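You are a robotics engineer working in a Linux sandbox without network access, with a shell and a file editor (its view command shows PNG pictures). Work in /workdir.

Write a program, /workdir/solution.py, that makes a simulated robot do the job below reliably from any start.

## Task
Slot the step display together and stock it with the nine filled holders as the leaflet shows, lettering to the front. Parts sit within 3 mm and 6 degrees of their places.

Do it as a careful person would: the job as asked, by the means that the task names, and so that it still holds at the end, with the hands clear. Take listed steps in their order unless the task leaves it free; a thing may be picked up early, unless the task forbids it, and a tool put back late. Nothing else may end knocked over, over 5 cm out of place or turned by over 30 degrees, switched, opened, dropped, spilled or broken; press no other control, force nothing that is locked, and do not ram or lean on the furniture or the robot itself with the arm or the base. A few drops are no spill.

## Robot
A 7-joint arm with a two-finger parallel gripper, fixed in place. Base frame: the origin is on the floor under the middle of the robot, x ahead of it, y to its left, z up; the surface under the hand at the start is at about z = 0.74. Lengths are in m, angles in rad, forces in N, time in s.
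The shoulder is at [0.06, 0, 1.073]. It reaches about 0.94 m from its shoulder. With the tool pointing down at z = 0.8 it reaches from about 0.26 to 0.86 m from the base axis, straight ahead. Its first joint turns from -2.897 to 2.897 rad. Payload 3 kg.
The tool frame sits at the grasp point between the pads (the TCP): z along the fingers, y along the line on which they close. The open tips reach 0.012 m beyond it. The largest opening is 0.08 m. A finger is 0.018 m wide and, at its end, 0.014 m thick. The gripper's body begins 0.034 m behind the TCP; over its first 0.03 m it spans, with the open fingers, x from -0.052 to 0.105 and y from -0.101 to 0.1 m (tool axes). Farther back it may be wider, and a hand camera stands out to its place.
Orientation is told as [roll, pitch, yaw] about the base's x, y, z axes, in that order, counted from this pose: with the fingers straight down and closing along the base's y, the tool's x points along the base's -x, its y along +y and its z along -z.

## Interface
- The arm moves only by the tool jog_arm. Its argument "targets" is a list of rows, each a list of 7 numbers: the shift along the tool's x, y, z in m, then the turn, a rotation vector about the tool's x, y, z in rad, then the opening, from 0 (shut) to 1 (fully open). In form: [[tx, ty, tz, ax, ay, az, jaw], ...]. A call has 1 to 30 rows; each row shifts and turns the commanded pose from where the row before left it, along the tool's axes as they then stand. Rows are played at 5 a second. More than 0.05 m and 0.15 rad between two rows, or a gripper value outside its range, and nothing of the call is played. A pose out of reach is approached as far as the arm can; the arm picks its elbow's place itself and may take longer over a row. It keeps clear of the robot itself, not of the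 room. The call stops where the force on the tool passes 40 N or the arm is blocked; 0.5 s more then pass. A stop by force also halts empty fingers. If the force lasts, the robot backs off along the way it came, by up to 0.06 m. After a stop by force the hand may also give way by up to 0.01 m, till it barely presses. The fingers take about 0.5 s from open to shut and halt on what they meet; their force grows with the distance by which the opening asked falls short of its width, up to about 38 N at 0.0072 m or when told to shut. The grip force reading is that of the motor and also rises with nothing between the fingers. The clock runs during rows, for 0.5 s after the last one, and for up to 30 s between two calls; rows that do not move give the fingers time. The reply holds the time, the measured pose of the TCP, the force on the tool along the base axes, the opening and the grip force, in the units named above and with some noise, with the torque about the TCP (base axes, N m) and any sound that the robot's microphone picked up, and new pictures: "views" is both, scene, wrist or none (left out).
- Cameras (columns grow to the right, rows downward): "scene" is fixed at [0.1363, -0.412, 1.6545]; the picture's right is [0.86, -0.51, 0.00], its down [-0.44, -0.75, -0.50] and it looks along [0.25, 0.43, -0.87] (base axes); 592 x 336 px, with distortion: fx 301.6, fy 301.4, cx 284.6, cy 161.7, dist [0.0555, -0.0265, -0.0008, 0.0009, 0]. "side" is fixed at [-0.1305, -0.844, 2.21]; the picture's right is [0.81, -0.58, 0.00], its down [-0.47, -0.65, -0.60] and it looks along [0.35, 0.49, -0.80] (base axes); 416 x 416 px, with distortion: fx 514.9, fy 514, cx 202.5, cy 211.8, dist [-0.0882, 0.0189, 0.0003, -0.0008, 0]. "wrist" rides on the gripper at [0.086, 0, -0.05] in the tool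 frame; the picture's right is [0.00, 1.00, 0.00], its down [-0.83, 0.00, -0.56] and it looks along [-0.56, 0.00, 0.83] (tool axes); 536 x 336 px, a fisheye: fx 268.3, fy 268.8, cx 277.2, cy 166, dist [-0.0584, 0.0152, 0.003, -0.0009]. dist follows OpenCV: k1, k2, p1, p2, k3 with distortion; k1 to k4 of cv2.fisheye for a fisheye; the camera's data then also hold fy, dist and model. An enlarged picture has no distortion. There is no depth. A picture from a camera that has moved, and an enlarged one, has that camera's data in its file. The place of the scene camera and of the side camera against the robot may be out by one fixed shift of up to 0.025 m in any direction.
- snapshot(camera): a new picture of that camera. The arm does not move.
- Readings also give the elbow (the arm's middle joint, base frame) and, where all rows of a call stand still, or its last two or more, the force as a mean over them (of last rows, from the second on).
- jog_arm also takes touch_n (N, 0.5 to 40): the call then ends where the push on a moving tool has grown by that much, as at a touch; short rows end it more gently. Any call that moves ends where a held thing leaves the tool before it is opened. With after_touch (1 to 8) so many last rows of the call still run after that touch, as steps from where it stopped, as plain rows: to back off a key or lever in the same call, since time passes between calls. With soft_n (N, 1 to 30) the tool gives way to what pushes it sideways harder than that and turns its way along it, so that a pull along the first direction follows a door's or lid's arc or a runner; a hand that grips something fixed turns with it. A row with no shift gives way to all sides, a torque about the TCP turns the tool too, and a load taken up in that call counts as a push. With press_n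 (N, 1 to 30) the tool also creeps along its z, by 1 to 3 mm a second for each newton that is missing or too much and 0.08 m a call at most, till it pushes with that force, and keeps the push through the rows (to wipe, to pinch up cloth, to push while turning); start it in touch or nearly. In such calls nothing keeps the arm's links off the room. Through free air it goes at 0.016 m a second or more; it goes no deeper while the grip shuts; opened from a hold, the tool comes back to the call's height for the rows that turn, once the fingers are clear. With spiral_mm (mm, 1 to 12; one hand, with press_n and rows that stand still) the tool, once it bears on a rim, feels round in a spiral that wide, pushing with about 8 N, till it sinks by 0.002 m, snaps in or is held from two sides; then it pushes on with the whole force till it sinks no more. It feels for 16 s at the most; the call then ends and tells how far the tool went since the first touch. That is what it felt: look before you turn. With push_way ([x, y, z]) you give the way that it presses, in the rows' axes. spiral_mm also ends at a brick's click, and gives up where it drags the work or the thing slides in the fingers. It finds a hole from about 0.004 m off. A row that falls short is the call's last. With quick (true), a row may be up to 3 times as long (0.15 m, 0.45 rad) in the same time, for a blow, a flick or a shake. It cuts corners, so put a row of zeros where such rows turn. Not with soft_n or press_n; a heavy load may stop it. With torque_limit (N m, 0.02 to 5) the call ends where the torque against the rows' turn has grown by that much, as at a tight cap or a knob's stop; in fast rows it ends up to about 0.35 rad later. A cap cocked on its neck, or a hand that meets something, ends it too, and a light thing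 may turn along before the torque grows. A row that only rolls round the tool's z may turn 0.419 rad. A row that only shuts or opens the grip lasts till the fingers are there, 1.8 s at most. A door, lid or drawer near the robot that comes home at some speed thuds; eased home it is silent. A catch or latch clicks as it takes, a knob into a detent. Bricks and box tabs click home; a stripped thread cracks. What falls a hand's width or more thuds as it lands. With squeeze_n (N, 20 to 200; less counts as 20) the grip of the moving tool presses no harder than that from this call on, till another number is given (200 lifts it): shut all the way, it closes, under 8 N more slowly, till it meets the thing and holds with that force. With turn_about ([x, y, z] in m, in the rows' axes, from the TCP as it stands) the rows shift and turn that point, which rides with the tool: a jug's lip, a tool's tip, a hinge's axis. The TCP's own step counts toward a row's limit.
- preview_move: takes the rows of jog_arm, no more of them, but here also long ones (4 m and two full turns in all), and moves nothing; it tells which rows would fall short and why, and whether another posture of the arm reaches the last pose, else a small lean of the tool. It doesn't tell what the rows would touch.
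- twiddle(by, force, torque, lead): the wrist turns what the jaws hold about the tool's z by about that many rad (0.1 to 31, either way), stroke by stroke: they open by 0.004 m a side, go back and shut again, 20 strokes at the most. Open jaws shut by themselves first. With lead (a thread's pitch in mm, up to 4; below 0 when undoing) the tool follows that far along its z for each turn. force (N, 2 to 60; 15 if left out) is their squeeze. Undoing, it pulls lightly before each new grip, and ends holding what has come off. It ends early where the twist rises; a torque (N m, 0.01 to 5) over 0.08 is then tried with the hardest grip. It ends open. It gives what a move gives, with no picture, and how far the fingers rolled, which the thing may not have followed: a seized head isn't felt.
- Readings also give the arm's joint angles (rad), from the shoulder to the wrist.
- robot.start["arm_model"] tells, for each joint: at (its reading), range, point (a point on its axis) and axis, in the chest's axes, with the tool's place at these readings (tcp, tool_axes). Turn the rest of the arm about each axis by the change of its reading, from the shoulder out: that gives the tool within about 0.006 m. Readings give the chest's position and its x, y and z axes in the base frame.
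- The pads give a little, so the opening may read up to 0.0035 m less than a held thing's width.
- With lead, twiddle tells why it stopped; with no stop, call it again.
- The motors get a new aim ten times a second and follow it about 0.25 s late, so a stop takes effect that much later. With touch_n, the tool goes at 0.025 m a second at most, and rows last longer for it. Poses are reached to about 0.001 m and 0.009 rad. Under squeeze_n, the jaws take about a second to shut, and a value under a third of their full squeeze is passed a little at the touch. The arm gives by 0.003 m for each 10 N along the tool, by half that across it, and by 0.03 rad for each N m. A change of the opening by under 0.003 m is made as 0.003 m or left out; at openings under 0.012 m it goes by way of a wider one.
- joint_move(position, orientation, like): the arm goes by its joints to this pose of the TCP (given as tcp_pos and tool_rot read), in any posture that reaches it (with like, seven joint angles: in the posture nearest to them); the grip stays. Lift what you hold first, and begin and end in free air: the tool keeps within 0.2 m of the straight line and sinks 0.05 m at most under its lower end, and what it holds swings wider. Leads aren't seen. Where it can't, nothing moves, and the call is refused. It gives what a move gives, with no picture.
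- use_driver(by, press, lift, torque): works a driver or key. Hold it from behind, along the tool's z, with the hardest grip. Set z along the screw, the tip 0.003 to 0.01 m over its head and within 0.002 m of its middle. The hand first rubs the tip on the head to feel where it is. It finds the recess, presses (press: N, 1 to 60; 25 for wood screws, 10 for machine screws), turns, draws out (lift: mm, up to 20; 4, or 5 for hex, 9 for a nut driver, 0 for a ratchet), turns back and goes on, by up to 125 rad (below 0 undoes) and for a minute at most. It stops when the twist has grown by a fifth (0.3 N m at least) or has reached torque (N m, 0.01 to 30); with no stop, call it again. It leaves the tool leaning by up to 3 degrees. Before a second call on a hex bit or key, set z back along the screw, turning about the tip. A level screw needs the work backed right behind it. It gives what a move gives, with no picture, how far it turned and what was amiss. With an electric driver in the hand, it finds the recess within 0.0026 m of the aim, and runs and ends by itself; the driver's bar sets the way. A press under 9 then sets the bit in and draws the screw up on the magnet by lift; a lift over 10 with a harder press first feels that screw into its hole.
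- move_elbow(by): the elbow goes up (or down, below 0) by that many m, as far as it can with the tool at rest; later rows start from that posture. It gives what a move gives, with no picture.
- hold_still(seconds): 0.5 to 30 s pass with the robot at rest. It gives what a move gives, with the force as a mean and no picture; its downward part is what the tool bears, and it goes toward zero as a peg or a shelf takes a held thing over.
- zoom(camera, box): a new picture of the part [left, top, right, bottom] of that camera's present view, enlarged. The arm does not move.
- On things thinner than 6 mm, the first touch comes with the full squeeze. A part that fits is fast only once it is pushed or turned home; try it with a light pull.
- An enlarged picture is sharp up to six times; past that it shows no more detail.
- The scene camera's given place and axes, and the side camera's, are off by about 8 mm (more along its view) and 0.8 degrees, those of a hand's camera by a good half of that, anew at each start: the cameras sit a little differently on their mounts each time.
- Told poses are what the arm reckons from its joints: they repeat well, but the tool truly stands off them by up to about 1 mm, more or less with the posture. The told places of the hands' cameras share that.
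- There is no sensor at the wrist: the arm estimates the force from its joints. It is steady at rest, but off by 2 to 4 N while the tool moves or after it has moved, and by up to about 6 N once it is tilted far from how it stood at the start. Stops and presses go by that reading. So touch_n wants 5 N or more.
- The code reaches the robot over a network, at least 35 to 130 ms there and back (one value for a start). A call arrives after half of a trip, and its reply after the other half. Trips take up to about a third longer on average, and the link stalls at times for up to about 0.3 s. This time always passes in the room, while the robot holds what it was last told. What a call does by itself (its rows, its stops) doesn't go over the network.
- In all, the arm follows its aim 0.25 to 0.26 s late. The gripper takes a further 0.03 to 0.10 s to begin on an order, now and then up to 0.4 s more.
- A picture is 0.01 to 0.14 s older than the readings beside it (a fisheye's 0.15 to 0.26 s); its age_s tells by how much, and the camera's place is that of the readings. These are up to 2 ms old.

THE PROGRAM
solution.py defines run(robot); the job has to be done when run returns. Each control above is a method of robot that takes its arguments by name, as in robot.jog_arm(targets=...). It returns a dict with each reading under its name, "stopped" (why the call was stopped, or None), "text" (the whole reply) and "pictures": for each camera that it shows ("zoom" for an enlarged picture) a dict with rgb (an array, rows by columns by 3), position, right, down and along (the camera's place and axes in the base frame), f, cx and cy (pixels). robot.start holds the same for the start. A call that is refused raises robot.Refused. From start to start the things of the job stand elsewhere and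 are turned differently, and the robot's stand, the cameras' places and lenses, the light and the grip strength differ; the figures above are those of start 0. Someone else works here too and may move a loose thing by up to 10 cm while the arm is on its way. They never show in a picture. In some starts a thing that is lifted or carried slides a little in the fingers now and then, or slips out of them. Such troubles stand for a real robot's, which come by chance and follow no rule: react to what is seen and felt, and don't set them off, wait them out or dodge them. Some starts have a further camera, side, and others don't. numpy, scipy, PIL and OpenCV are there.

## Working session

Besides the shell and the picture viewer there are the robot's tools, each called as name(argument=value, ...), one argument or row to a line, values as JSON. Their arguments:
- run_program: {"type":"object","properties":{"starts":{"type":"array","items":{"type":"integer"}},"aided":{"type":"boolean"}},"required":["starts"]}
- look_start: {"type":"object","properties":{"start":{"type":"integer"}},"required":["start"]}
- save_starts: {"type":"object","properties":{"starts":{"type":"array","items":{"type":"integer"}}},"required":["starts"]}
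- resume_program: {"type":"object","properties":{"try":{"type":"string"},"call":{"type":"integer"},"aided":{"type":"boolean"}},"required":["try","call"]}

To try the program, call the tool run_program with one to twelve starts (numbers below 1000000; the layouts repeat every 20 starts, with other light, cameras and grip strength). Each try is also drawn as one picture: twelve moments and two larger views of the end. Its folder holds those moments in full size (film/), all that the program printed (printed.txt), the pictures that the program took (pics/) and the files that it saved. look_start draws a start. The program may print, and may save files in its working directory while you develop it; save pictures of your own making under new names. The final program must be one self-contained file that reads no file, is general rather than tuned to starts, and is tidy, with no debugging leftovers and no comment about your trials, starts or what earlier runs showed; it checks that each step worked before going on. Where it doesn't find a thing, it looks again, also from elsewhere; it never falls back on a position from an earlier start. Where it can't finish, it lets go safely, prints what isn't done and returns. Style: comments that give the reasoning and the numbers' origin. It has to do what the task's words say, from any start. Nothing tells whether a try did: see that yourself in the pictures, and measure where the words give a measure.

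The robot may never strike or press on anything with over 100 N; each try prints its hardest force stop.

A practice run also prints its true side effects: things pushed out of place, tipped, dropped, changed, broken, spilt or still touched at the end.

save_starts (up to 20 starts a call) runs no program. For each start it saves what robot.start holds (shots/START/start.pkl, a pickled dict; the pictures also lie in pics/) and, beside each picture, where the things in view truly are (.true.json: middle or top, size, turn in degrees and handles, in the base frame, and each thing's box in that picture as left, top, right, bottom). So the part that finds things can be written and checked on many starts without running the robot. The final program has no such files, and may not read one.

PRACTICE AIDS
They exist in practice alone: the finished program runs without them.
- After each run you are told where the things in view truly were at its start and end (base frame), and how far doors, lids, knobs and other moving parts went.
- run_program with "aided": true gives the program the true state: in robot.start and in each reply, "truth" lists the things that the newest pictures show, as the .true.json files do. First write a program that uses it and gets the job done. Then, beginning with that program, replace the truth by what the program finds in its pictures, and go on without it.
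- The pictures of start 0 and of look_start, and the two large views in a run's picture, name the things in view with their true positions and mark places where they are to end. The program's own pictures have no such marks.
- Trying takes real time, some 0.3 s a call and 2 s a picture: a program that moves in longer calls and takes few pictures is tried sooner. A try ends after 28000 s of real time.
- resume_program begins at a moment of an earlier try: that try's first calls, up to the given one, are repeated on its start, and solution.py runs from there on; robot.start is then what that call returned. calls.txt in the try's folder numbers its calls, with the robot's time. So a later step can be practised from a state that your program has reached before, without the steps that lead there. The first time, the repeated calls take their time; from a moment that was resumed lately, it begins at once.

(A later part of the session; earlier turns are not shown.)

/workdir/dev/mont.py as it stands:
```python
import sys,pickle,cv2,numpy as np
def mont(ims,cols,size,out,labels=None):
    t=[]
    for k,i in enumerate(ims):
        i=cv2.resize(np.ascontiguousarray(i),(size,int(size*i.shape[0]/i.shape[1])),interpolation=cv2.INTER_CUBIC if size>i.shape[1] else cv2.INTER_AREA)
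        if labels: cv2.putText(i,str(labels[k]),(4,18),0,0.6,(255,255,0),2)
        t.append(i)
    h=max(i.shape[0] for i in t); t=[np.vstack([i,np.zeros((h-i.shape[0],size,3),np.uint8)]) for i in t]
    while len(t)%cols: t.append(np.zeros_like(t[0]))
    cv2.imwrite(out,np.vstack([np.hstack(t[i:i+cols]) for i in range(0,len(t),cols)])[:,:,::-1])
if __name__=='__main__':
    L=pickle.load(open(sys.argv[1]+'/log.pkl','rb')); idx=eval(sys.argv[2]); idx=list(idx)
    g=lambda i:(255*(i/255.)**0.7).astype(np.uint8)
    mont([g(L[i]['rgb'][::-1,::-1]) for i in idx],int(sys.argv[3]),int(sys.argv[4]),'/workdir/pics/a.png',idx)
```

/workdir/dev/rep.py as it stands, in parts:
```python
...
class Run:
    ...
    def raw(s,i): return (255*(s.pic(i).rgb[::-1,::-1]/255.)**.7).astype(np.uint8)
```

```bash
cd /workdir && cat src/h_job.py; cat dev/log.py dev/exp3.py dev/ev
```

```text
# --------------------------------------------------------------------- job


class Seat:
    """A place in the display, in the base's frame, and what belongs there."""

    def __init__(self, name, shape, colour, position):
        self.name, self.shape, self.colour, self.pose = name, shape, colour, pose(position)
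        # A panel would hide its own slot, so it is held beside it for the
        # picture. A shelf keeps off the next step, which is 1 behind it.
        self.hover = pose((-8 * (shape is SHELF), -0.15 * position[1] * (shape is PANEL), HANDLING[shape].depth + 10))

    def takes(self, part):
        return part.shape is self.shape and part.colour == self.colour


def leaflet_steps():
    """The leaflet's steps after the first, which is the base as it lies."""
    tiers = list(zip(("front", "middle", "back"), STEP_X, STEP_Z))
    panels = [Seat(f"{side} side panel", PANEL, "plain", (0, y, 0))
              for side, y in (("right", -PANEL_Y), ("left", PANEL_Y))]
    # Rails go in from the front, so that the palm never hangs over a higher one.
    rails = [Seat(f"{tier} rail", RAIL, colour, (x + NOTCH_X, 0, z))
             for (tier, x, z), colour in zip(tiers, ("green", "plain", "plain"))]
    # Shelves go on from the back, which leaves the panels in the camera's view.
    shelves = [Seat(f"{tier} shelf", SHELF, "plain", (x, 0, z + SHELF_THICKNESS)) for tier, x, z in tiers[::-1]]
    rows = [[Seat(f"{colour} holder ({tier} {side})", HOLDER, colour, (x, y, z + SHELF_THICKNESS - POCKET_DEPTH))
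             for side, y in zip(("right", "centre", "left"), POCKET_Y)]
            for (tier, x, z), colour in zip(tiers[::-1], ("yellow", "blue", "pink"))]
    return [panels, rails, shelves, *rows]


class Job(Rescuer):
    def __init__(self, robot):
        super().__init__(robot)
        self.steps = leaflet_steps()
        self.most = 0           # parts that have been home at one time

    def free_seats(self):
        """For each of the leaflet's unfinished steps, the seats still to fill."""
        filled = [part.seat for part in self.seated]
        return [seats for step in self.steps if (seats := [seat for seat in step if seat not in filled])]

    def to_come(self):
        """The parts that the display still lacks, as they will stand."""
        return [Part(seat.shape, self.base.pose @ seat.pose) for seats in self.free_seats() for seat in seats]

    def measure_seat(self, seat, picture):
        """The seat's pose, from the parts that it is cut into.

        Seat and held part are measured in one picture, so that the errors of
        the arm and of the camera's mount cancel.
        """
        if seat.shape is HOLDER:
            members = [part for part in self.seated if part.shape is SHELF and part.seat.pose[0, 3] == seat.pose[0, 3]]
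        else:
            members = [part for part in self.seated if part.shape is PANEL and seat.shape is not PANEL]
            members += [self.base] * (seat.shape is not SHELF)
        found = self.fit_display(members, [picture], (3, 3, 0, 0, 0, 0), (1, 1, 0.3, 0.002, 0.002, 0.003),
                                 self.base.pose @ seat.pose)
        note("  seat", found.support, difference(self.base.pose @ seat.pose, found.pose @ seat.pose) * U)  #D
        if found.support < GLIMPSED:
            raise Setback(f"the place of the {seat.name} isn't seen clearly")
        return found.pose @ seat.pose

    def sink(self, place, offset):
        """One try at lowering the held part into a place. Tells whether it got there.

        The margins grow with the depth: a rail's height in the fingers is the least sure.
        """
        arm, handling = self.arm, HANDLING[self.held.shape]
        depth = handling.depth
        arm.align(place @ pose((*offset, depth + 2.5)), handling.tolerance, self.grip)
        arm.rise((place - arm.tool @ self.grip)[2, 3] - max(0.7, 0.14 * depth - 0.5), step=1.5, touch_n=TOUCH_N)
        note(" sink", offset, difference(place, arm.tool @ self.grip) * U, arm.reply["force"])  #D
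        if (arm.tool @ self.grip - place)[2, 3] < max(2.5, 0.27 * depth):
            # Caught at one end, a part would have given way in the fingers.
            self.look_at_load(place[:3, 3])
            proud = transform(inverse(place), self.held.corners) - self.held.shape.corners
            note("  proud", proud[:, 2].min(), proud[:, 2].max())  #D
            if proud[:, 2].max() < min(0.45 * depth + 0.5, 8):
                return True
        arm.rise((place - arm.tool @ self.grip)[2, 3] + depth + 6, step=6)
        return False

    def insert(self, seat):
        handling, hover, nominal = HANDLING[seat.shape], seat.hover, self.grip
        # A holder comes in low, from the front and from its free side.
        beside = [np.sign(seat.pose[1, 3] - part.seat.pose[1, 3]) for part in self.seated
                  if seat.takes(part) and abs(seat.pose[1, 3] - part.seat.pose[1, 3]) < 60]
        entry = pose((-8, 12 * sum(beside), 0)) @ hover if seat.shape is HOLDER else hover
        self.carry(self.base.pose @ seat.pose @ entry @ inverse(self.grip))
        before = self.base.pose @ inverse(self.grip)
        if not self.follow_display([self.look_at_load(self.base.corners)]):
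            raise Setback("the display isn't where it was")
        place = self.base.pose @ seat.pose
        if norm(difference(nominal, self.grip)[3:]) > 0.25:
            raise Setback(f"the {seat.shape.name} has swung in the fingers")
        if abs(difference(before, self.base.pose @ inverse(self.grip))).max() > 2:
            self.carry(place @ entry @ inverse(self.grip))
        for offset in handling.offsets:
            self.lower(place @ hover @ inverse(self.grip))
            place = self.measure_seat(seat, self.look_at_load(transform(place, seat.shape.corners)))
            if self.sink(place, offset):
                break
        else:
            raise Setback(f"the {seat.name} doesn't go in")
        part = self.let_go()
        part.pose, part.seat = self.base.pose @ seat.pose, seat
        self.withdraw()
        if not self.sits(part, [self.arm.look(part.corners)], place):
            self.lose(part)
            raise Setback(f"the {seat.name} doesn't seem to sit in its place")

    def sits(self, part, pictures, place):
        """Whether a part shows in its place, and no pose well beside that fits clearly better."""
        others = self.without(part)
        home = refine(Part(part.shape, place), pictures, others, place, place, (0.7, 0.7, 0.4, 0.004, 0.004, 0.01))
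        found = locate(home, pictures, others, (4, 4, 8, 0, 0, 0), (3, 3, 3, 0.05, 0.05, 0.05))
        astray = norm(found.corners - home.corners).max() > 6 and found.support > home.support + 0.1
        note(" placed", part.shape.name, home.support, found.support, difference(place, home.pose) * U, norm(found.corners - home.corners).max())  #D
        return home.support > GLIMPSED and not astray

    def inspect(self):
        """Check from two sides that the parts which nothing holds down still sit in their places."""
        target = transform(self.base.pose, (0, 0, 90))
        pictures = [self.view(target, 140, 270, heading(self.base.pose) + yaw, 0.1) for yaw in (0.9, -0.9)]
        self.follow_display(pictures)
        kinds = [step[0].shape for step in self.steps if any(part.seat in step for part in self.seated)]
        for part in self.seated:
            if part.shape is kinds[-1] and not self.sits(part, pictures, part.pose):
                self.lose(part)

    def find_lost(self):
        """Look for each lost part where it was last seen, and then all round that."""
        while self.lost:
            last = self.lost[0]
            for spot in [last.middle, *ring(last.middle, 190)[self.retry % 2::2]]:
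                part = self.search(last, spot, 0.35 * (self.retry % 3 - 1))
                if part.support > SEEN:
                    break
            else:
                self.lost.append(self.lost.pop(0))
                raise Setback(f"a {last.shape.name} is nowhere to be seen")
            self.lost.pop(0)
            for seat in itertools.chain(*self.free_seats()):
                place = self.base.pose @ seat.pose
                if seat.takes(part) and norm(part.corners - transform(place, seat.shape.corners)).max() < 2.5:
                    part.pose, part.seat = place, seat
            self.parts.append(part)

    def take_stock(self):
        if self.mat is None:
            self.find_mat()
        pictures = self.overview(max(self.retry - 1, 0))
        if self.base is None or not (self.follow_display(pictures) or self.loose or self.seated):
            self.find_base(pictures)
        known = self.loose
        self.find_lost()
        # What has fallen may have pushed other parts, or knocked them over.
        for part in known:
            found = locate(part, pictures, self.parts, (6, 6, 0, 0, 0, 0.06), RESTING)
            note("  still", part.shape.name, found.support, norm(found.corners - part.corners).max())  #D
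            if found.support < (0.33 if part.shape is RAIL else GLIMPSED):
                self.lose(part)
            else:
                part.pose = found.pose
        if self.seated:
            self.inspect()
        self.find_lost()
        self.survey(pictures)

    def astray(self, part):
        """Whether a loose part lies tipped, or on another, or where the stocked display would shut it in."""
        if part.tilt > 0.05 or any(overlapping(part, other) and other.middle[2] < part.middle[2]
                                   for other in [self.base, *self.loose]):
            return True
        stocking = self.free_seats()[0][0].shape is HOLDER
        return stocking and not self.grasps(part, part.pose, self.without(part) + self.to_come())

    def room_for(self, part):
        """How high a part may be put down and what it must keep clear of: the next to go in may lie anywhere."""
        if part.shape is not HOLDER and self.free_seats()[0][0].takes(part):
            return self.floor + 20, []
        return self.floor + RACK_HEIGHT + 1, self.to_come()

    def rescue(self, part):
        """Bring a fallen part one move nearer to its place. Tells whether a way was found."""
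        arm, others, room = self.arm, self.without(part), self.room_for(part)
        holds = (hold for hold in self.holds(part, others) if arm.reaches(*hold.via))
        holds = list(itertools.islice(holds, 8))
        # A panel goes straight into a slot if the hand has room there.
        for hold, seat in itertools.product(holds, self.free_seats()[0]):
            places = [self.base.pose @ seat.pose, self.base.pose @ seat.pose @ seat.hover]
            tool = places[0] @ inverse(hold.grip)
            if (part.shape is seat.shape is PANEL and hold.stands and strain(raised(tool, 40)) < 0.9
                    and all(hand_fits(place @ inverse(hold.grip), hold.width + SPARE, others, 3) for place in places)
                    and arm.reaches(*hold.via, raised(tool, 60), tool)):
                note("== RESCUE to", seat.name, hold.width, lean(hold.tool), lean(tool))  #D
                self.take_up(part, hold)
                self.insert(seat)
                return True
        for hold in holds:
            if self.resting_place(part, *hold.last, room, hold.via) is not None:
                note("== RESCUE", part.shape.name, hold.width, hold.stands, lean(hold.tool), hold.tool[2, 1], inverse(hold.grip)[:3, 3])  #D
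                self.take_up(part, hold)
                self.put_down(room)
                return True
        note("!! no rescue", part.shape.name, len(holds))  #D
        return part.shape is RAIL and self.drag(part)

    def advance(self, seats):
        """Put one part into one of the seats, or first clear up a part that lies astray."""
        shape = seats[0].shape
        # The nearest go first and so make room; but the right slot is the
        # easier to reach, so it gets the panel that is harder to.
        wanted = sorted(filter(seats[0].takes, self.loose),
                        key=lambda part: norm(part.middle - self.base.middle), reverse=shape is PANEL)
        for parts in (sorted(filter(self.astray, self.loose), key=lambda part: -part.middle[2]), wanted):
            for part in filter(seats[0].takes, parts):
                place = self.base.pose @ seats[0].pose
                if part.colour == "green" and self.grasps(part, part.pose, self.without(part)):
                    self.face_lettering_forward(part)
                for grasp in self.grasps(part, place, self.without(part)):
                    if part.tilt > 0.05 and not self.arm.reaches(*(backed_off(part.pose @ grasp, by) for by in (80, 0))):
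                        continue
                    # A row of holders fills towards the camera, which so sees the free pocket.
                    seat = seats[-1 if shape is HOLDER and (grasp @ MOUNT)[1, 3] < 0 else 0]
                    note("==", seat.name, self.arm.reply["time_s"])  #D
                    self.pick(part, grasp, HANDLING[shape].width)
                    self.look_at_load()
                    self.arm.rise(RACK_HEIGHT + 12, step=8)
                    return self.insert(seat)
            if any(map(self.rescue, parts)):
                return self.find_lost()
        raise Setback(f"no part for the {seats[0].name} is in sight and in reach")

    def build(self):
        while steps := self.free_seats():
            count = len(self.seated)
            # Each part that lies astray may take two moves to clear up.
            for _ in range(8):
                self.advance(steps[0])
                if len(self.seated) > count:
                    break
            else:
                raise Setback(f"the {steps[0][0].name} can't be brought upright")
            if len(self.seated) > self.most:
                self.retry, self.most = 0, len(self.seated)
        self.inspect()
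        if self.lost:
            raise Setback("a holder has left its place")

    def free_hand(self):
        """After a setback: put down what is still held, note where a part has fallen, and draw back."""
        arm = self.arm
        arm.settle()
        if self.holding():
            self.put_down(self.room_for(self.held))
        elif self.held:
            part, self.held = self.held, None
            part.pose = arm.tool @ self.grip
            self.lose(part)
        clear = backed_off(arm.tool, 30)
        arm.go(*(drawn_in(at_height(clear, max(clear[2, 3], self.floor + height)), max(stretch(arm.tool), EASY_STRETCH))
                 for height in (0, 170)), step=20)

    def work(self):
        """Go on until it is done, or until six tries in a row have brought no further part home."""
        while self.retry < 9:
            try:
                if self.retry:
                    self.free_hand()
                if self.retry < 7:
                    self.take_stock()
                    self.build()
                return
            except (Setback, self.robot.Refused) as reason:
                print("Setback:", reason)
                note("!! SETBACK", reason)  #D
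                self.retry += 1


def run(robot):
    job = Job(robot)
    job.work()
    undone = [seat.name for seats in job.free_seats() for seat in seats]
    print("Not done: " + ", ".join(undone) if undone else "Done.")


# ---- dev logging
import pickle as _pk, time as _tm, traceback as _tb
U = np.array([1, 1, 1, 1e3, 1e3, 1e3]); _LOG = []; _PICS = []; _FITS = []; _N = [0]
def _f(x):
    if isinstance(x, (float, np.floating)): return '%.2f' % x
    if isinstance(x, (list, tuple, np.ndarray)): return '[' + ' '.join(_f(v) for v in x) + ']'
    return str(x)
def note(*a):
    with open('log.txt', 'a') as f: f.write('c%d p%d f%d ' % (_N[0], len(_PICS) - 1, len(_FITS) - 1) + ' '.join(map(_f, a)) + '\n')
_pic = Arm.picture
def _picture(self, shot):
    p = _pic(self, shot); p.index = len(_PICS); d = dict(p.__dict__)
    d['parts'] = [(o.shape.name, o.pose.copy(), o.colour, o.seat.name if o.seat else None) for o in _JOB[0].parts] if _JOB else []; d['mat'] = _JOB[0].mat if _JOB else None
    d['rgb'] = cv2.imencode('.png', p.rgb)[1].tobytes(); _PICS.append(d); return p
Arm.picture = _picture
_loc = locate
def locate(part, pictures, others, span, spread, pivot=None):
    r = _loc(part, pictures, others, span, spread, pivot)
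    _FITS.append(dict(shape=part.shape.name, custom=None if part.shape in (BASE, RAIL, SHELF, PANEL, HOLDER) else dict(part.shape.__dict__), start=part.pose.copy(), pics=[p.index for p in pictures], others=[(o.shape.name, o.pose.copy()) for o in others if o is not part],
                      span=span, spread=spread, pivot=pivot, pose=r.pose.copy(), support=r.support))
    return r
class _Robot:
    def __init__(s, r): s.r = r; s.start = r.start; s.Refused = r.Refused
    def __getattr__(s, n):
        def call(**k):
            _N[0] += 1; t = _tm.time(); o = getattr(s.r, n)(**k); _T[n] = _T.get(n, 0) + _tm.time() - t
            extra = {e: str(o[e])[:110] for e in set(o) - set(s.start) if not any(w in e for w in ('mean force', 'taken', 'joints allow', 'times; it', 'stopped in', 'stops so far'))}
            if extra: note('!!', extra)
            if o.get('sound') or (o.get('stopped') and 'as much as was asked' not in str(o['stopped'])): note('!!', n, str(o.get('stopped'))[:130])
            if o.get('truth'): _TRUTH.append((len(_PICS), o['truth']))
            return o
        return call
_JOB = []; _ji = Job.__init__
def _init(self, robot): _ji(self, robot); _JOB.append(self)
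Job.__init__ = _init
_TRUTH = []; _T = {}; _KEYS = set()
_run = run
def run(robot):
    t = _tm.time()
    try: _run(_Robot(robot))
    except Exception: note(_tb.format_exc()); print(_tb.format_exc()[-600:])
    note('real time', _tm.time() - t, _T)
    _pk.dump((_PICS, _FITS, _TRUTH), open('log.pkl', 'wb'))
# forced drops: the fingers open at a random point of a carry
_PLAN = dict(panel=1, rail=2, shelf=0, holder=0); _STOP = 5
_carry = Bench.carry; _RNG = []; _DONE = {}
def _drop_carry(self, goal):
    import sys
    if not _RNG: _RNG.append(np.random.default_rng(int(self.robot.start['pictures']['wrist']['rgb'].sum()) + _SEED))
    rng = _RNG[0]; kind = self.held.shape.name.split()[-1]
    left = KIT[self.held.shape] - sum(p.shape is self.held.shape for p in self.seated)
    todo = _PLAN[kind] - len(_DONE.setdefault(kind, set()))
    if sys._getframe(1).f_code.co_name != 'insert' or len(self.seated) in _DONE[kind] or rng.random() >= todo / left:
        return _carry(self, goal)
    _DONE[kind].add(len(self.seated)); arm = self.arm
    def go(*way, **k):
        del arm.go
        n = max(int(rng.random() * len(way)), 1); way = arm.way(way[:n + 2], 20); rows = arm.rows(way)
        for r in rows[-2:]: r[-1] = (arm.gap + 7) / 80
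        for i in range(len(rows) % 30 - 30, len(rows), 30):
            if i + 30 > 0: arm.reply = self.robot.jog_arm(targets=rows[max(i, 0):i + 30])
        arm.settled = False; note('== DROP', kind, n, transform(inverse(self.base.pose) @ arm.tool @ self.grip, self.held.shape.middle))
        arm.set_opening(0)
        raise Setback('forced')
    arm.go = go
    _carry(self, goal)
Bench.carry = _drop_carry
_search = Bench.search
def _search2(self, last, spot, turn):
    if _N[0] > _CALLS: raise _Enough()
    shape = last.shape; part = _search(self, last, spot, turn)
    if _TRUTH:
        names = {SHELF: ('shelf',), PANEL: ('panel',), RAIL: ('rail', 'board'), HOLDER: ('holder',)}[shape]
        ts = [t for t in _TRUTH[-1][1] if any(n in t['name'] for n in names) and not any(p.shape is shape and norm(p.middle - 1000 * np.array(t['centre'])) < 6 for p in self.parts)]
        note(' TRUE', [(t['name'][:14], 1000 * np.array(t['centre']) - part.middle, t['tilt']) for t in ts])
    return part
Bench.search = _search2
_fs = Job.free_seats
class _Enough(Exception): pass
_adv = Job.advance
def _advance(self, seats):
    if len(self.seated) >= _STOP or _N[0] > _CALLS or self.retry > 4: raise _Enough()
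    return _adv(self, seats)
Job.advance = _advance
def _run(robot):
    global print
    import builtins; print = lambda *a: None; job = Job(robot)
    try: job.work()
    except _Enough: pass
    finally: print = builtins.print
    print('seated', len(job.seated)); note('END seated', len(job.seated))
#!/bin/bash
# ev RUN START [n] [extra pattern]
grep -E "==|!!|toppled|set down|Error${4:+|$4}| TRUE" -B0 /workdir/runs/$1_start$2/log.txt >/dev/null
awk -v pat="==|!!|toppled|set down|Error${4:+|$4}" '/SEARCH/{s=$0; sub(/\[[^\[]*\]$/,"",s); next} / TRUE/{print s; s=""; next} $0~pat{if(s!="")print s; s=""; print}' /workdir/runs/$1_start$2/log.txt | grep -v "every row\|would fall\|SETBACK forced\|!! jog_arm" | sed -E 's/([0-9]{2})\.[0-9]+/\1/g; s/^c[0-9]+ //' | cut -c1-135 | head -${3:-20}
```

```bash
cd /workdir; for s in 1 2 4 7 10 13; do echo "--- $s"; dev/ev 021 $s 28 "shut"; done
```

```text
--- 1
p14 f57  shut 3.60 37 [1.00 -0.70 0.30]
p22 f96  SEARCH rail plain 0.92 [-23 0.31 2.05] [1.00 -0.00 -0.00] 
p22 f96 == DRAG 35 0 0
p22 f96 !! SETBACK stopped in row 7: the force on the tool passed its limit at 40 N (the readings are from after the stop)
p30 f134  SEARCH rail green 0.85 [-201 4.38 1.14] [0.01 -0.00 1.00] 
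p31 f135  shut 0.80 37 [0.40 -0.30 0.70]
p31 f135 !! {'out of reach, approached as far as the arm can': 'row 16 (row 16: the arm is stretched; short by 0.005 m and 0.105 rad)'}
p31 f135 !! SETBACK a pose is out of reach
p33 f139  set down True [1.38 0.04 0.37 1.37 -5.95 4.50] [1.10 0.10 4.20]
p34 f140  shut 3.60 36 [1.20 1.10 0.20]
p42 f178  SEARCH rail plain 0.85 [-30 -3.66 6.13] [1.00 -0.00 -0.01] 
p42 f178 !! no rescue rail 6
p43 f179  shut 0.80 37 [1.00 1.10 1.50]
p51 f215  SEARCH holder blue 0.84 [3.13 32 21] [-0.99 0.10 -0.05] 
p51 f215 !! no rescue holder 8
--- 2
p14 f55  shut 3.50 38 [-2.60 -0.90 0.80]
p22 f97  SEARCH rail plain 0.92 [-25 0.27 2.25] [1.00 -0.00 -0.00] 
p22 f97 == DRAG 35 0 0
p22 f97 !! SETBACK stopped in row 12: the force on the tool passed its limit at 40 N (the readings are from after the stop)
p30 f137  SEARCH rail green 0.89 [-201 11 0.92] [0.01 -0.00 1.00] 
p31 f138  shut 0.60 39 [-1.20 1.90 0.00]
p39 f175  SEARCH holder blue 0.65 [-39 -29 30] [0.00 1.00 0.01] 
p39 f175 == RESCUE holder 1 True 0.30 -0.00 [16 4.67 97]
p40 f176  shut 1.00 38 [-1.40 -0.30 0.80]
p42 f188  set down True [-1.29 0.04 0.55 -3.82 3.02 -3.70] [-0.30 0.40 2.10]
p50 f222  SEARCH holder blue 0.75 [-132 116 46] [-0.00 -0.00 1.00] 
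p51 f223  shut 3.50 39 [-1.00 0.10 -0.30]
p59 f264  SEARCH rail plain 0.87 [-24 -0.21 5.98] [1.00 -0.00 -0.00] 
p59 f264 !! no rescue rail 0
p60 f265  shut 0.60 38 [0.80 2.80 -0.90]
p68 f309  SEARCH holder yellow 0.65 [22 -19 20] [0.99 -0.11 -0.02] 
p68 f309 == RESCUE holder 51 True 0.32 -0.11 [-0.00 -0.00 55]
p69 f310  shut 36 38 [0.70 0.50 0.20]
p71 f330  set down False [-0.04 0.88 42 1.92 3.01 -7.89] [-2.40 -0.70 2.60]
p79 f365  SEARCH holder blue 0.77 [-108 0.81 21] [-1.00 0.07 -0.01] 
p79 f365 == RESCUE holder 51 True 0.31 -0.07 [-0.00 0.00 55]
p80 f366  shut 35 38 [-0.90 1.60 -0.30]
p81 f376  set down True None [-0.80 0.80 -0.80]
p89 f411  SEARCH holder blue 0.72 [-109 4.41 21] [-1.00 0.07 -0.02] 
p89 f411 == RESCUE holder 51 True 0.31 -0.07 [-0.00 0.00 55]
p90 f412  shut 35 39 [0.10 -0.30 -0.50]
p91 f422  set down True None [-0.70 0.80 1.30]
p99 f457  SEARCH holder blue 0.74 [-110 5.20 21] [-1.00 0.07 -0.02] 
--- 4
p14 f54  shut 3.60 21 [-1.10 1.10 1.40]
p22 f92  SEARCH rail plain 0.87 [-6.73 6.42 2.20] [-1.00 -0.00 -0.00] 
p22 f92 == DRAG 35 0 0
p22 f92 !! SETBACK stopped in row 4: the force on the tool passed its limit at 40 N (the readings are from after the stop)
p30 f132  SEARCH rail green 0.85 [-202 2.11 1.03] [-0.00 -0.00 1.00] 
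p31 f133  shut 1.00 21 [-1.10 1.90 0.00]
p39 f172  SEARCH holder yellow 0.68 [-3.08 32 29] [-0.00 -1.00 -0.00] 
p39 f172 == RESCUE holder 1 True 0.45 0.00 [16 0.00 97]
p40 f173 !! SETBACK the holder isn't where it was seen
p48 f210  SEARCH holder yellow 0.66 [-3.03 32 30] [-0.00 -1.00 0.00] 
p49 f211  shut 3.60 21 [0.10 0.90 0.40]
p57 f257  SEARCH rail plain 0.91 [-25 2.61 57] [1.00 -0.00 0.01] 
p57 f257 !! no rescue rail 0
p58 f258  shut 1.00 20 [-1.40 1.50 0.90]
p66 f301  SEARCH holder yellow 0.83 [52 -28 20] [-1.00 0.01 -0.04] 
p66 f301 == RESCUE holder 1 False 0.15 0.00 [16 -5.39 97]
p67 f302  shut 1.20 20 [-0.30 -0.10 0.90]
p68 f304  set down True None [-0.90 -0.10 1.80]
p76 f352  SEARCH holder blue 0.69 [-2.31 34 30] [-0.00 -1.00 0.00] 
p76 f352 !! no rescue holder 1
--- 7
p14 f78  shut 3.50 36 [2.00 1.90 -1.60]
p22 f113  SEARCH rail plain 0.84 [-9.84 -2.72 2.14] [-1.00 0.00 0.00] 
p22 f113 == DRAG 35 0 0
p22 f113 !! SETBACK stopped in row 10: the force on the tool passed its limit at 40 N (the readings are from after the stop)
p30 f149  SEARCH rail green 0.84 [-202 7.77 1.11] [0.00 0.00 1.00] 
p31 f150  shut 0.70 36 [1.60 0.30 -0.10]
p39 f202  SEARCH holder yellow 0.75 [-55 -0.60 18] [1.00 -0.03 -0.06] 
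p39 f202 !! no rescue holder 8
ValueError: min() iterable argument is empty
--- 10
p14 f54  shut 3.60 44 [1.20 1.20 2.70]
p14 f54 !! SETBACK stopped in row 2: the force on the tool passed its limit at 40 N (the readings are from after the stop)
p15 f64  set down True None [1.20 1.40 2.90]
p23 f105  SEARCH rail plain 0.86 [-10 1.29 1.93] [-1.00 -0.00 -0.00] 
p24 f106  shut 0.60 45 [0.30 0.10 0.80]
p32 f152  SEARCH holder yellow 0.66 [-30 15 20] [1.00 -0.07 0.05] 
p32 f152 !! no rescue holder 8
p33 f153  shut 3.60 44 [1.00 1.20 2.10]
p41 f197  SEARCH rail plain 0.77 [-34 -2.97 38] [1.00 -0.00 -0.07] 
p41 f197 !! no rescue rail 0
p42 f198  shut 0.60 45 [0.30 -1.20 1.30]
p50 f234  SEARCH holder yellow 0.76 [-18 -34 67] [-0.11 0.99 0.07] 
p50 f234 !! no rescue holder 0
--- 13
p14 f55  shut 3.40 38 [1.10 -0.50 -0.60]
p14 f55 !! SETBACK stopped in row 2: the force on the tool passed its limit at 40 N (the readings are from after the stop)
p15 f65  set down False None [-0.10 -0.10 0.40]
p23 f105  SEARCH rail plain 0.82 [-8.65 -1.87 2.04] [-1.00 -0.00 -0.01] 
p24 f106  shut 0.70 37 [1.20 0.50 0.00]
p32 f147  SEARCH holder yellow 0.72 [-30 17 30] [-0.00 -1.00 0.00] 
p32 f147 == RESCUE holder 1 True 0.75 0.00 [16 0.00 97]
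p33 f148  shut 1.00 37 [3.60 0.00 -0.90]
p35 f160  set down True [-0.50 0.67 0.03 5.72 2.58 5.01] [1.00 -0.40 4.30]
p43 f195  SEARCH holder yellow 0.77 [-34 -159 46] [-0.00 0.00 1.00] 
p44 f196  shut 3.40 38 [2.00 0.70 -0.30]
p52 f242  SEARCH rail plain 0.72 [-19 -0.61 5.92] [-0.99 0.01 0.17] 
p52 f242 !! no rescue rail 0
p53 f243  shut 0.70 37 [3.10 0.70 1.50]
p61 f278  SEARCH holder yellow 0.85 [25 19 22] [-1.00 0.07 -0.06] 
p61 f278 !! no rescue holder 8
```

```bash
cd /workdir && ls runs/021_start2 runs/021_start2/film | head -40; grep -n -A6 "DRAG" runs/021_start2/log.txt | cut -c1-220; grep -n "press_n" runs/021_start2/calls.txt | cut -c1-400; grep -B3 -A3 "row 2" runs/021_start10/log.txt | cut -c1-200
```

```text
runs/021_start2:
calls.txt
film
film.png
log.pkl
log.txt
pics
printed.txt
solution.py

runs/021_start2/film:
00_0s.png
01_24s.png
02_80s.png
03_104s.png
04_148s.png
05_199s.png
06_295s.png
07_410s.png
08_544s.png
09_683s.png
10_917s.png
11_1102s.png
35:c79 p22 f97 == DRAG 35 0 0
36-c82 p22 f97 !! jog_arm stopped in row 12: the force on the tool passed its limit at 40 N (the readings are from after the stop); the commanded pose is no
37-c82 p22 f97 !! SETBACK stopped in row 12: the force on the tool passed its limit at 40 N (the readings are from after the stop)
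38-c96 p26 f103   fallen [0.47 0.47 0.44 0.43 0.43] [0.74 0.86 0.86 0.86 0.78 0.76]
39-c96 p26 f118  SEARCH rail green 0.87 [-202.07 10.85 1.09] [-0.00 -0.00 1.00] [246.35 309.26 757.99]
40-c108 p30 f122   fallen [0.70 0.70 0.66] [0.89 0.89 0.89 0.78]
41-c108 p30 f137  SEARCH rail green 0.89 [-201.97 11.27 0.92] [0.01 -0.00 1.00] [246.13 309.63 757.82]
c47 p14 f54  down [0.85 0.32 0.20 1.62 2.34 0.84] [0.30 1.70 3.60]
c48 p14 f54  shut 3.60 44.90 [1.20 1.20 2.70]
c49 p14 f54   carry 12 53.32
c52 p14 f54 !! jog_arm stopped in row 2: the force on the tool passed its limit at 40 N (the readings are from after the stop); the commanded pose is now
c52 p14 f54 !! SETBACK stopped in row 2: the force on the tool passed its limit at 40 N (the readings are from after the stop)
c54 p15 f64   grip 0.54 [0.04 0.88 -0.05 -6.27 0.76 6.91] 10.90 
c55 p15 f64  set down True None [1.20 1.40 2.90]
c72 p19 f72   fallen [0.61 0.58 0.56 0.56 0.55 0.54 0.54] [0.38 0.89 0.82 0.78 0.90 0.82 0.73 0.90]
```

View /workdir/runs/021_start2/film.png

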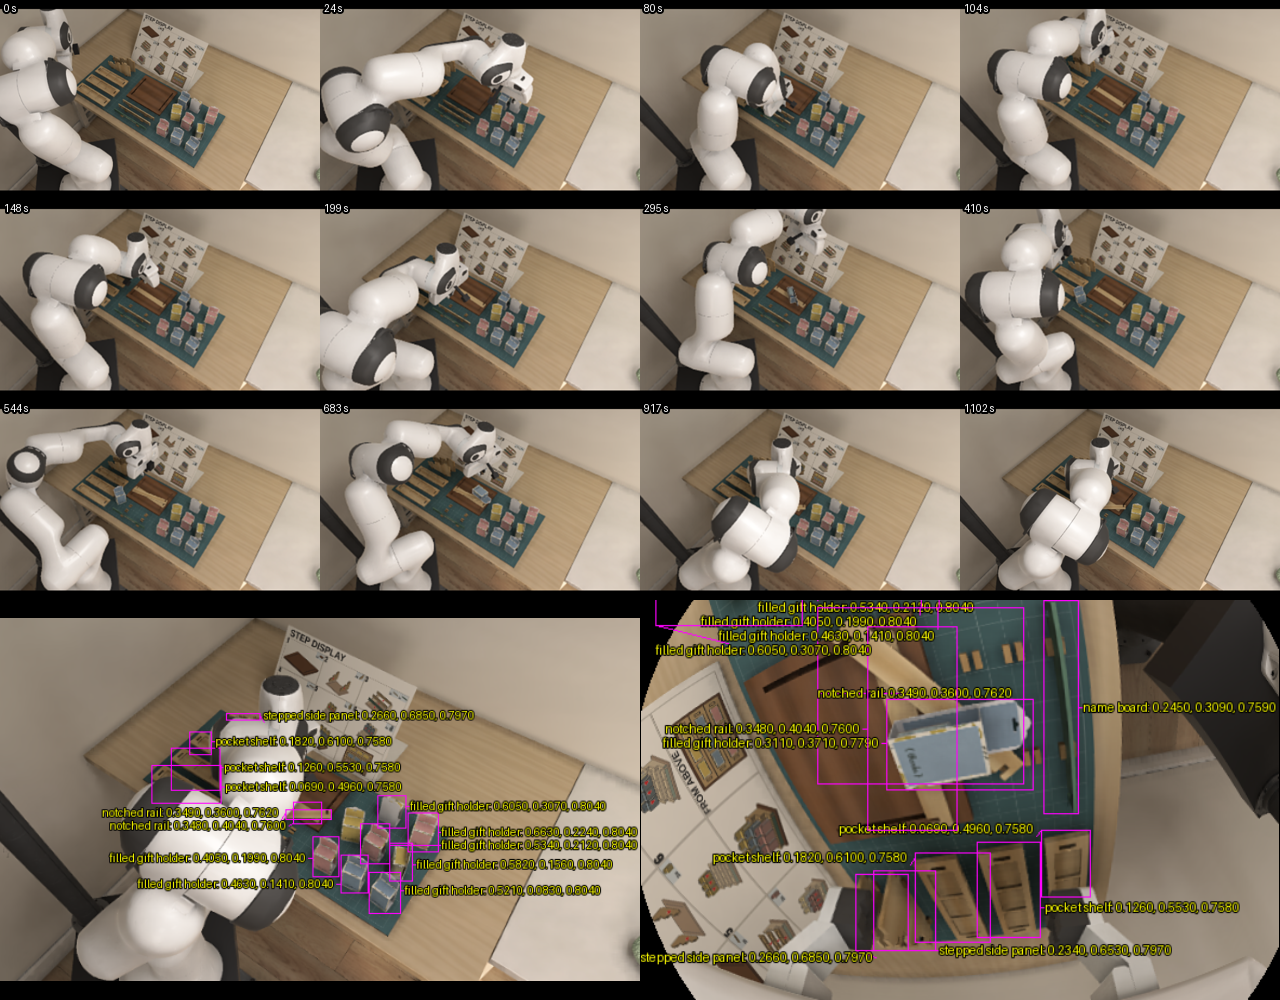

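```bash
cd /workdir && cat dev/rep.py dev/mock.py dev/py; sed -n 78,84p runs/021_start2/calls.txt | cut -c1-300
```

```text
from data import *
SH={s.name:s for s in (BASE,RAIL,SHELF,PANEL,HOLDER,*RACKS.values(),LEAFLET)}
def shp(f):
    if not f.get('custom'): return SH[f['shape']]
    s=Shape.__new__(Shape); s.__dict__.update(f['custom']); return s
class Run:
    def __init__(s,d):
        d=glob.glob(f'/workdir/runs/{d}')[0]; s.P,s.F,s.T=pickle.load(open(d+'/log.pkl','rb'))[:3]
    def pic(s,i): return mkpic(s.P[i])
    def fit(s,i):
        f=s.F[i]; return Part(shp(f),f['start']),[s.pic(k) for k in f['pics']],[Part(SH[n],p) for n,p in f['others']],f['span'],f['spread'],f['pivot']
    def show(s,*fs,sc=2,k=0):
        parts=[Part(shp(s.F[i]),s.F[i]['pose']) for i in fs]; _,pics,others,*_=s.fit(fs[0])
        others=[o for o in others if not any(o.shape is p.shape and norm(o.middle-p.middle)<10 for p in parts)]
        return draw(pics[k],parts,others,sc=sc)
    def raw(s,i): return (255*(s.pic(i).rgb[::-1,::-1]/255.)**.7).astype(np.uint8)
from rep import *
import time
class MArm:
    opening=gap=20; settled=True
    def __init__(s): s.tool=tool_pose((400,0,1000),0); s.log=[]
    def reaches(s,*g): return True
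    def go(s,*g,**k): s.log.append(g); s.tool=g[-1] if g else s.tool
def mock(R,i):
    j=Job.__new__(Job); j.arm=MArm(); j.steps=leaflet_steps(); j.lost=[]; j.held=None; j.parts=[]
    seats={s.name:s for st in j.steps for s in st}
    for n,p,c,s in R.P[i]['parts']:
        q=Part(SH[n],p); q.colour=c; q.seat=seats.get(s); j.parts.append(q)
    j.base=j.parts[0]; j.mat=R.P[i]['mat']; j.retry=0
    if not any(p.shape is LEAFLET for p in j.parts): j.parts.insert(1,Part(LEAFLET,j.mat))
    def pick(p,g,w,s=0): j.held,j.grip,j.width=p,inverse(g),w; j.arm.tool=p.pose@g; j.arm.gap=w
    j.pick=pick; j.arm.rise=j.arm.align=lambda *a,**k:None; j.arm.settle=j.arm.glance=lambda:None; j.arm.set_opening=lambda o:None; j.arm.reply={'force':0,'time_s':0}
    j.measure_grip=lambda p:True; j.load_picture=lambda *a:None; j.insert=j.travel=lambda seat:None
    return j
#!/bin/bash
cd /workdir/dev; PYTHONPATH=$PYTHONPATH:/workdir/dev python3 "$@"
78 154.8 s zoom
79 167.6 s preview_move
80 171.4 s jog_arm
81 173.8 s jog_arm
82 176.8 s jog_arm
83 177.9 s hold_still
84 180.2 s jog_arm
```

```bash
cd /workdir && grep -n "def mont" -A10 dev/data.py; cat > /tmp/v.py <<'E'
from rep import *
R=Run('021_start2')
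mont([R.raw(i) for i in (65,66,69,70,71,76,77,80,81)],'/tmp/a.png',3)
E
dev/py /tmp/v.py
```

```text
Traceback (most recent call last):
  File "/tmp/v.py", line 3, in <module>
    mont([R.raw(i) for i in (65,66,69,70,71,76,77,80,81)],'/tmp/a.png',3)
    ~~~~^^^^^^^^^^^^^^^^^^^^^^^^^^^^^^^^^^^^^^^^^^^^^^^^^^^^^^^^^^^^^^^^^
TypeError: mont() missing 1 required positional argument: 'out'
```

```bash
cd /workdir && grep -n "def mont" -A8 dev/*.py | head -12; grep -n "def draw" -A3 dev/*.py | head
```

```text
dev/mont.py:2:def mont(ims,cols,size,out,labels=None):
dev/mont.py-3-    t=[]
dev/mont.py-4-    for k,i in enumerate(ims):
dev/mont.py-5-        i=cv2.resize(np.ascontiguousarray(i),(size,int(size*i.shape[0]/i.shape[1])),interpolation=cv2.INTER_CUBIC if size>i.shape[1] else cv2.INTER_AREA)
dev/mont.py-6-        if labels: cv2.putText(i,str(labels[k]),(4,18),0,0.6,(255,255,0),2)
dev/mont.py-7-        t.append(i)
dev/mont.py-8-    h=max(i.shape[0] for i in t); t=[np.vstack([i,np.zeros((h-i.shape[0],size,3),np.uint8)]) for i in t]
dev/mont.py-9-    while len(t)%cols: t.append(np.zeros_like(t[0]))
dev/mont.py-10-    cv2.imwrite(out,np.vstack([np.hstack(t[i:i+cols]) for i in range(0,len(t),cols)])[:,:,::-1])
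dev/data.py:20:def draw(p,parts,others=(),sc=2,flip=True):
dev/data.py-21-    im=cv2.resize(p.rgb,None,fx=sc,fy=sc,interpolation=cv2.INTER_CUBIC);im=(255*(im/255.)**0.7).astype(np.uint8)
dev/data.py-22-    for k,part in enumerate(parts):
dev/data.py-23-        pts,n,s=visible_edges(p,part,[o for o in [*parts,*others] if o is not part])
--
dev/geo.py:71:def draw(z,E,d,sc=2):
dev/geo.py-72-    im=cv2.resize(z['rgb'],None,fx=sc,fy=sc,interpolation=cv2.INTER_CUBIC);im=(255*(im/255.)**0.7).astype(np.uint8)
dev/geo.py-73-    for a,b in E:
dev/geo.py-74-        u=((proj(z,np.array([a,b],float),d)+.5)*sc-.5)*16
```

```bash
cd /workdir && cat > /tmp/v.py <<'E'
from rep import *
R=Run('021_start2'); ids=(65,66,69,70,71,76,77,80,81)
mont([R.raw(i) for i in ids],3,460,'/tmp/a.png',ids)
E
dev/py /tmp/v.py
```

```text
(no output)
```

View /tmp/a.png

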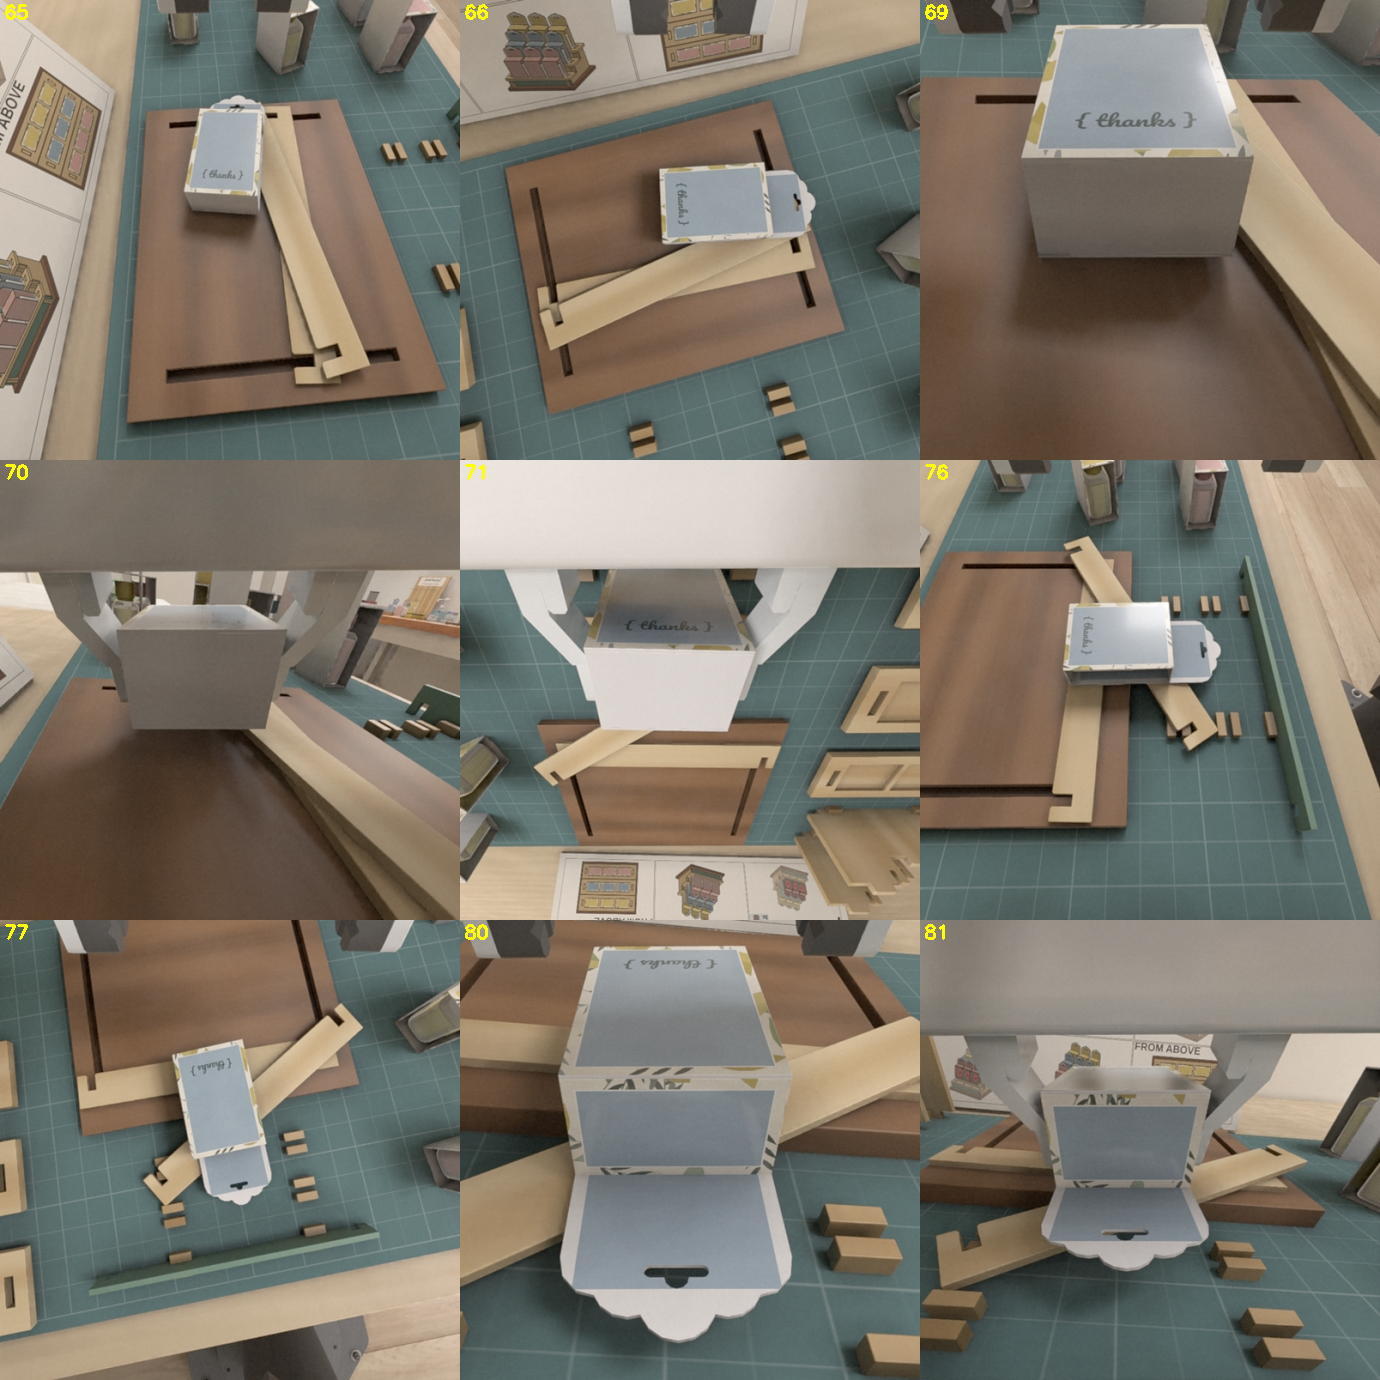

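```bash
cd /workdir && ls runs | tr '\n' ' '; echo; for d in runs/01[0-8]_*; do f=$d/log.txt; [ -f $f ] || f=$d/printed.txt; echo "$d: $(awk '/==/{c=$0; n++} /left the fingers|MOVED|swung/{sub(/.*== /,"",c); k=($0~/left the/)?"DROP":"slide"; if(!(c k in s)){s[c k]=1; printf "[%d %s %s] ", n, c, k}}' $f | cut -c1-330)"; done
```

```text
002_start3 003_start3 004_start3 005_start3 006_start3 007_start3 008_start0 008_start1 008_start10 008_start13 008_start16 008_start17 008_start19 008_start3 008_start6 008_start8 009_start0 010_start0 011_start0 012_start0 013_start1 013_start3 013_start6 013_start8 014_start1 014_start11 014_start16 014_start2 014_start3 014_start4 014_start5 014_start6 014_start7 014_start8 015_start1 015_start11 015_start7 016_start103 016_start116 016_start1205 016_start52307 017_start10819 017_start11920 017_start2001 017_start3102 017_start4204 017_start5309 017_start6412 017_start7514 017_start8615 017_start9718 018_start1205 018_start4204 018_start5309 018_start7514 018_start9718 019_start0 020_start1 020_start10 020_start13 020_start2 020_start4 020_start7 021_start1 021_start10 021_start13 021_start2 021_start4 021_start7 
runs/010_start0: 
runs/011_start0: 
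runs/012_start0: 
runs/013_start1: 
runs/013_start3: 
runs/013_start6: 
runs/013_start8: 
runs/014_start1: 
runs/014_start11: 
runs/014_start16: 
runs/014_start2: 
runs/014_start3: 
runs/014_start4: 
runs/014_start5: 
runs/014_start6: 
runs/014_start7: 
runs/014_start8: 
runs/015_start1: 
runs/015_start11: 
runs/015_start7: 
runs/016_start103: [1 right side panel 61.10 slide] [3 front rail 277.20 slide] [4 middle rail 328.90 slide] 
runs/016_start116: 
runs/016_start1205: [2 left side panel 126.90 slide] 
runs/016_start52307: [1 right side panel 61.00 slide] 
runs/017_start10819: [1 right side panel 60.20 slide] [2 left side panel 122.80 slide] [6 back shelf 277.40 slide] [7 middle shelf 314.90 slide] [8 front shelf 356.70 slide] [10 yellow holder (back left) 440.50 slide] [11 yellow holder (back right) 477.40 slide] [12 yellow holder (back centre) 521.30 slide] [14 blue holder (middle centre) 603.70 sli
runs/017_start11920: [1 right side panel 60.90 slide] [2 left side panel 142.40 slide] [3 front rail 203.60 slide] [5 back rail 271.60 slide] [6 back shelf 307.40 slide] [7 middle shelf 351.30 slide] [8 front shelf 390.00 slide] [9 make way slide] [10 yellow holder (back left) 487.20 slide] [11 yellow holder (back centre) 529.50 slide] [13 blue hold
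runs/017_start2001: [1 right side panel 59.90 slide] [2 left side panel 140.00 slide] [6 back shelf 288.90 slide] [7 middle shelf 329.60 slide] [8 front shelf 366.60 slide] [9 yellow holder (back left) 413.00 slide] [10 yellow holder (back centre) 457.60 slide] [11 yellow holder (back right) 508.10 slide] [12 blue holder (middle left) 552.90 slide]
runs/017_start3102: [1 right side panel 60.30 slide] [2 left side panel 135.50 slide] [4 middle rail 219.70 slide] [6 back shelf 312.20 slide] [8 front shelf 390.00 slide] [9 yellow holder (back left) 431.90 slide] [10 yellow holder (back centre) 474.70 slide] [11 yellow holder (back right) 523.80 slide] [12 blue holder (middle left) 566.30 slide] 
runs/017_start4204: [1 right side panel 62.80 slide] [2 left side panel 132.40 slide] [5 back rail 255.50 slide] [6 back shelf 294.50 slide] [8 front shelf 375.50 slide] [9 yellow holder (back left) 435.70 slide] [10 yellow holder (back centre) 478.50 slide] [11 yellow holder (back right) 533.40 slide] [12 blue holder (middle left) 582.80 slide] [1
runs/017_start5309: [1 right side panel 59.20 slide] [2 left side panel 143.70 slide] [4 middle rail 225.50 slide] [5 back rail 257.70 slide] [7 back shelf 356.20 slide] 
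runs/017_start6412: [2 left side panel 127.40 slide] [3 front rail 185.60 slide] [4 middle rail 228.50 slide] [5 back rail 266.50 slide] [6 back shelf 304.50 slide] [7 middle shelf 351.40 slide] [8 front shelf 405.40 slide] [9 yellow holder (back left) 446.20 slide] [10 yellow holder (back centre) 491.40 slide] [11 yellow holder (back right) 542.00
runs/017_start7514: [2 left side panel 124.60 slide] [3 front rail 169.90 slide] [4 middle rail 299.40 slide] [6 back shelf 419.20 slide] [7 middle shelf 466.40 slide] [8 front shelf 522.60 slide] 
runs/017_start8615: [1 right side panel 61.70 slide] [6 back shelf 308.40 slide] [7 middle shelf 344.90 slide] [8 front shelf 387.80 slide] [9 yellow holder (back left) 428.40 slide] [10 yellow holder (back centre) 485.10 slide] [11 yellow holder (back right) 534.70 slide] [12 blue holder (middle right) 598.30 slide] [13 blue holder (middle left) 6
runs/017_start9718: [1 right side panel 60.00 slide] [2 left side panel 125.50 slide] 
runs/018_start1205: 
runs/018_start4204: 
runs/018_start5309: 
runs/018_start7514: 
runs/018_start9718: 
```

```bash
cd /workdir && for d in runs/00[2-9]_* runs/01[0-8]_*; do f=$d/log.txt; [ -f $f ] || f=$d/printed.txt; r=$(awk '/==/{c=$0; n++} /left the|leaves|has left|slipped|thud/{sub(/.*== /,"",c); if(!(c in s)){s[c]=1; printf "[%d %s: %s] ", n, c, substr($0,1,60)}}' $f | cut -c1-260); [ -n "$r" ] && echo "$d: $r"; done; cat runs/016_start116/printed.txt | tail -3 | cut -c1-200
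```

```text
runs/015_start1: [0 : c103 p20 f63 !! jog_arm stopped in row 3: the held thing lef] 
runs/017_start4204: [17 pink holder (front right) 821.50: c491 p112 f424 !! {'heard': 'thud'}] 
runs/017_start5309: [6 back shelf 294.30: c199 p50 f193 !! jog_arm stopped in row 5: the held thing le] [7 back shelf 356.20: c237 p61 f225 !! jog_arm stopped in row 9: the held thing le] 
runs/017_start7514: [8 front shelf 522.60: c341 p70 f304 !! jog_arm stopped in row 4: the held thing le] [9 front shelf 566.60: c373 p79 f327 !! {'heard': 'thud'}] [10 front shelf 627.90: c411 p90 f350 !! jog_arm stopped in row 4: the held thing le] 
runs/017_start9718: [2 left side panel 125.50: c82 p23 f102 !! jog_arm stopped in row 15: the held thing le] 
runs/018_start1205: [0 : c119 p21 f105 !! jog_arm stopped in row 3: the held thing le] 
runs/018_start4204: [0 : c143 p23 f59 !! jog_arm stopped in row 3: the held thing lef] 
runs/018_start5309: [0 : c360 p45 f71 !! jog_arm stopped in row 4: the held thing lef] 
runs/018_start7514: [0 : c356 p41 f67 !! {'heard': 'thud'}] 
runs/018_start9718: [0 : c97 p19 f56 !! {'heard': 'thud'}] 
Setback: no part for the front rail is in sight and in reach
Setback: no part for the front rail is in sight and in reach
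Not done: front railawk: fatal: cannot open file `runs/002_start3/printed.txt' for reading: No such file or directory
```

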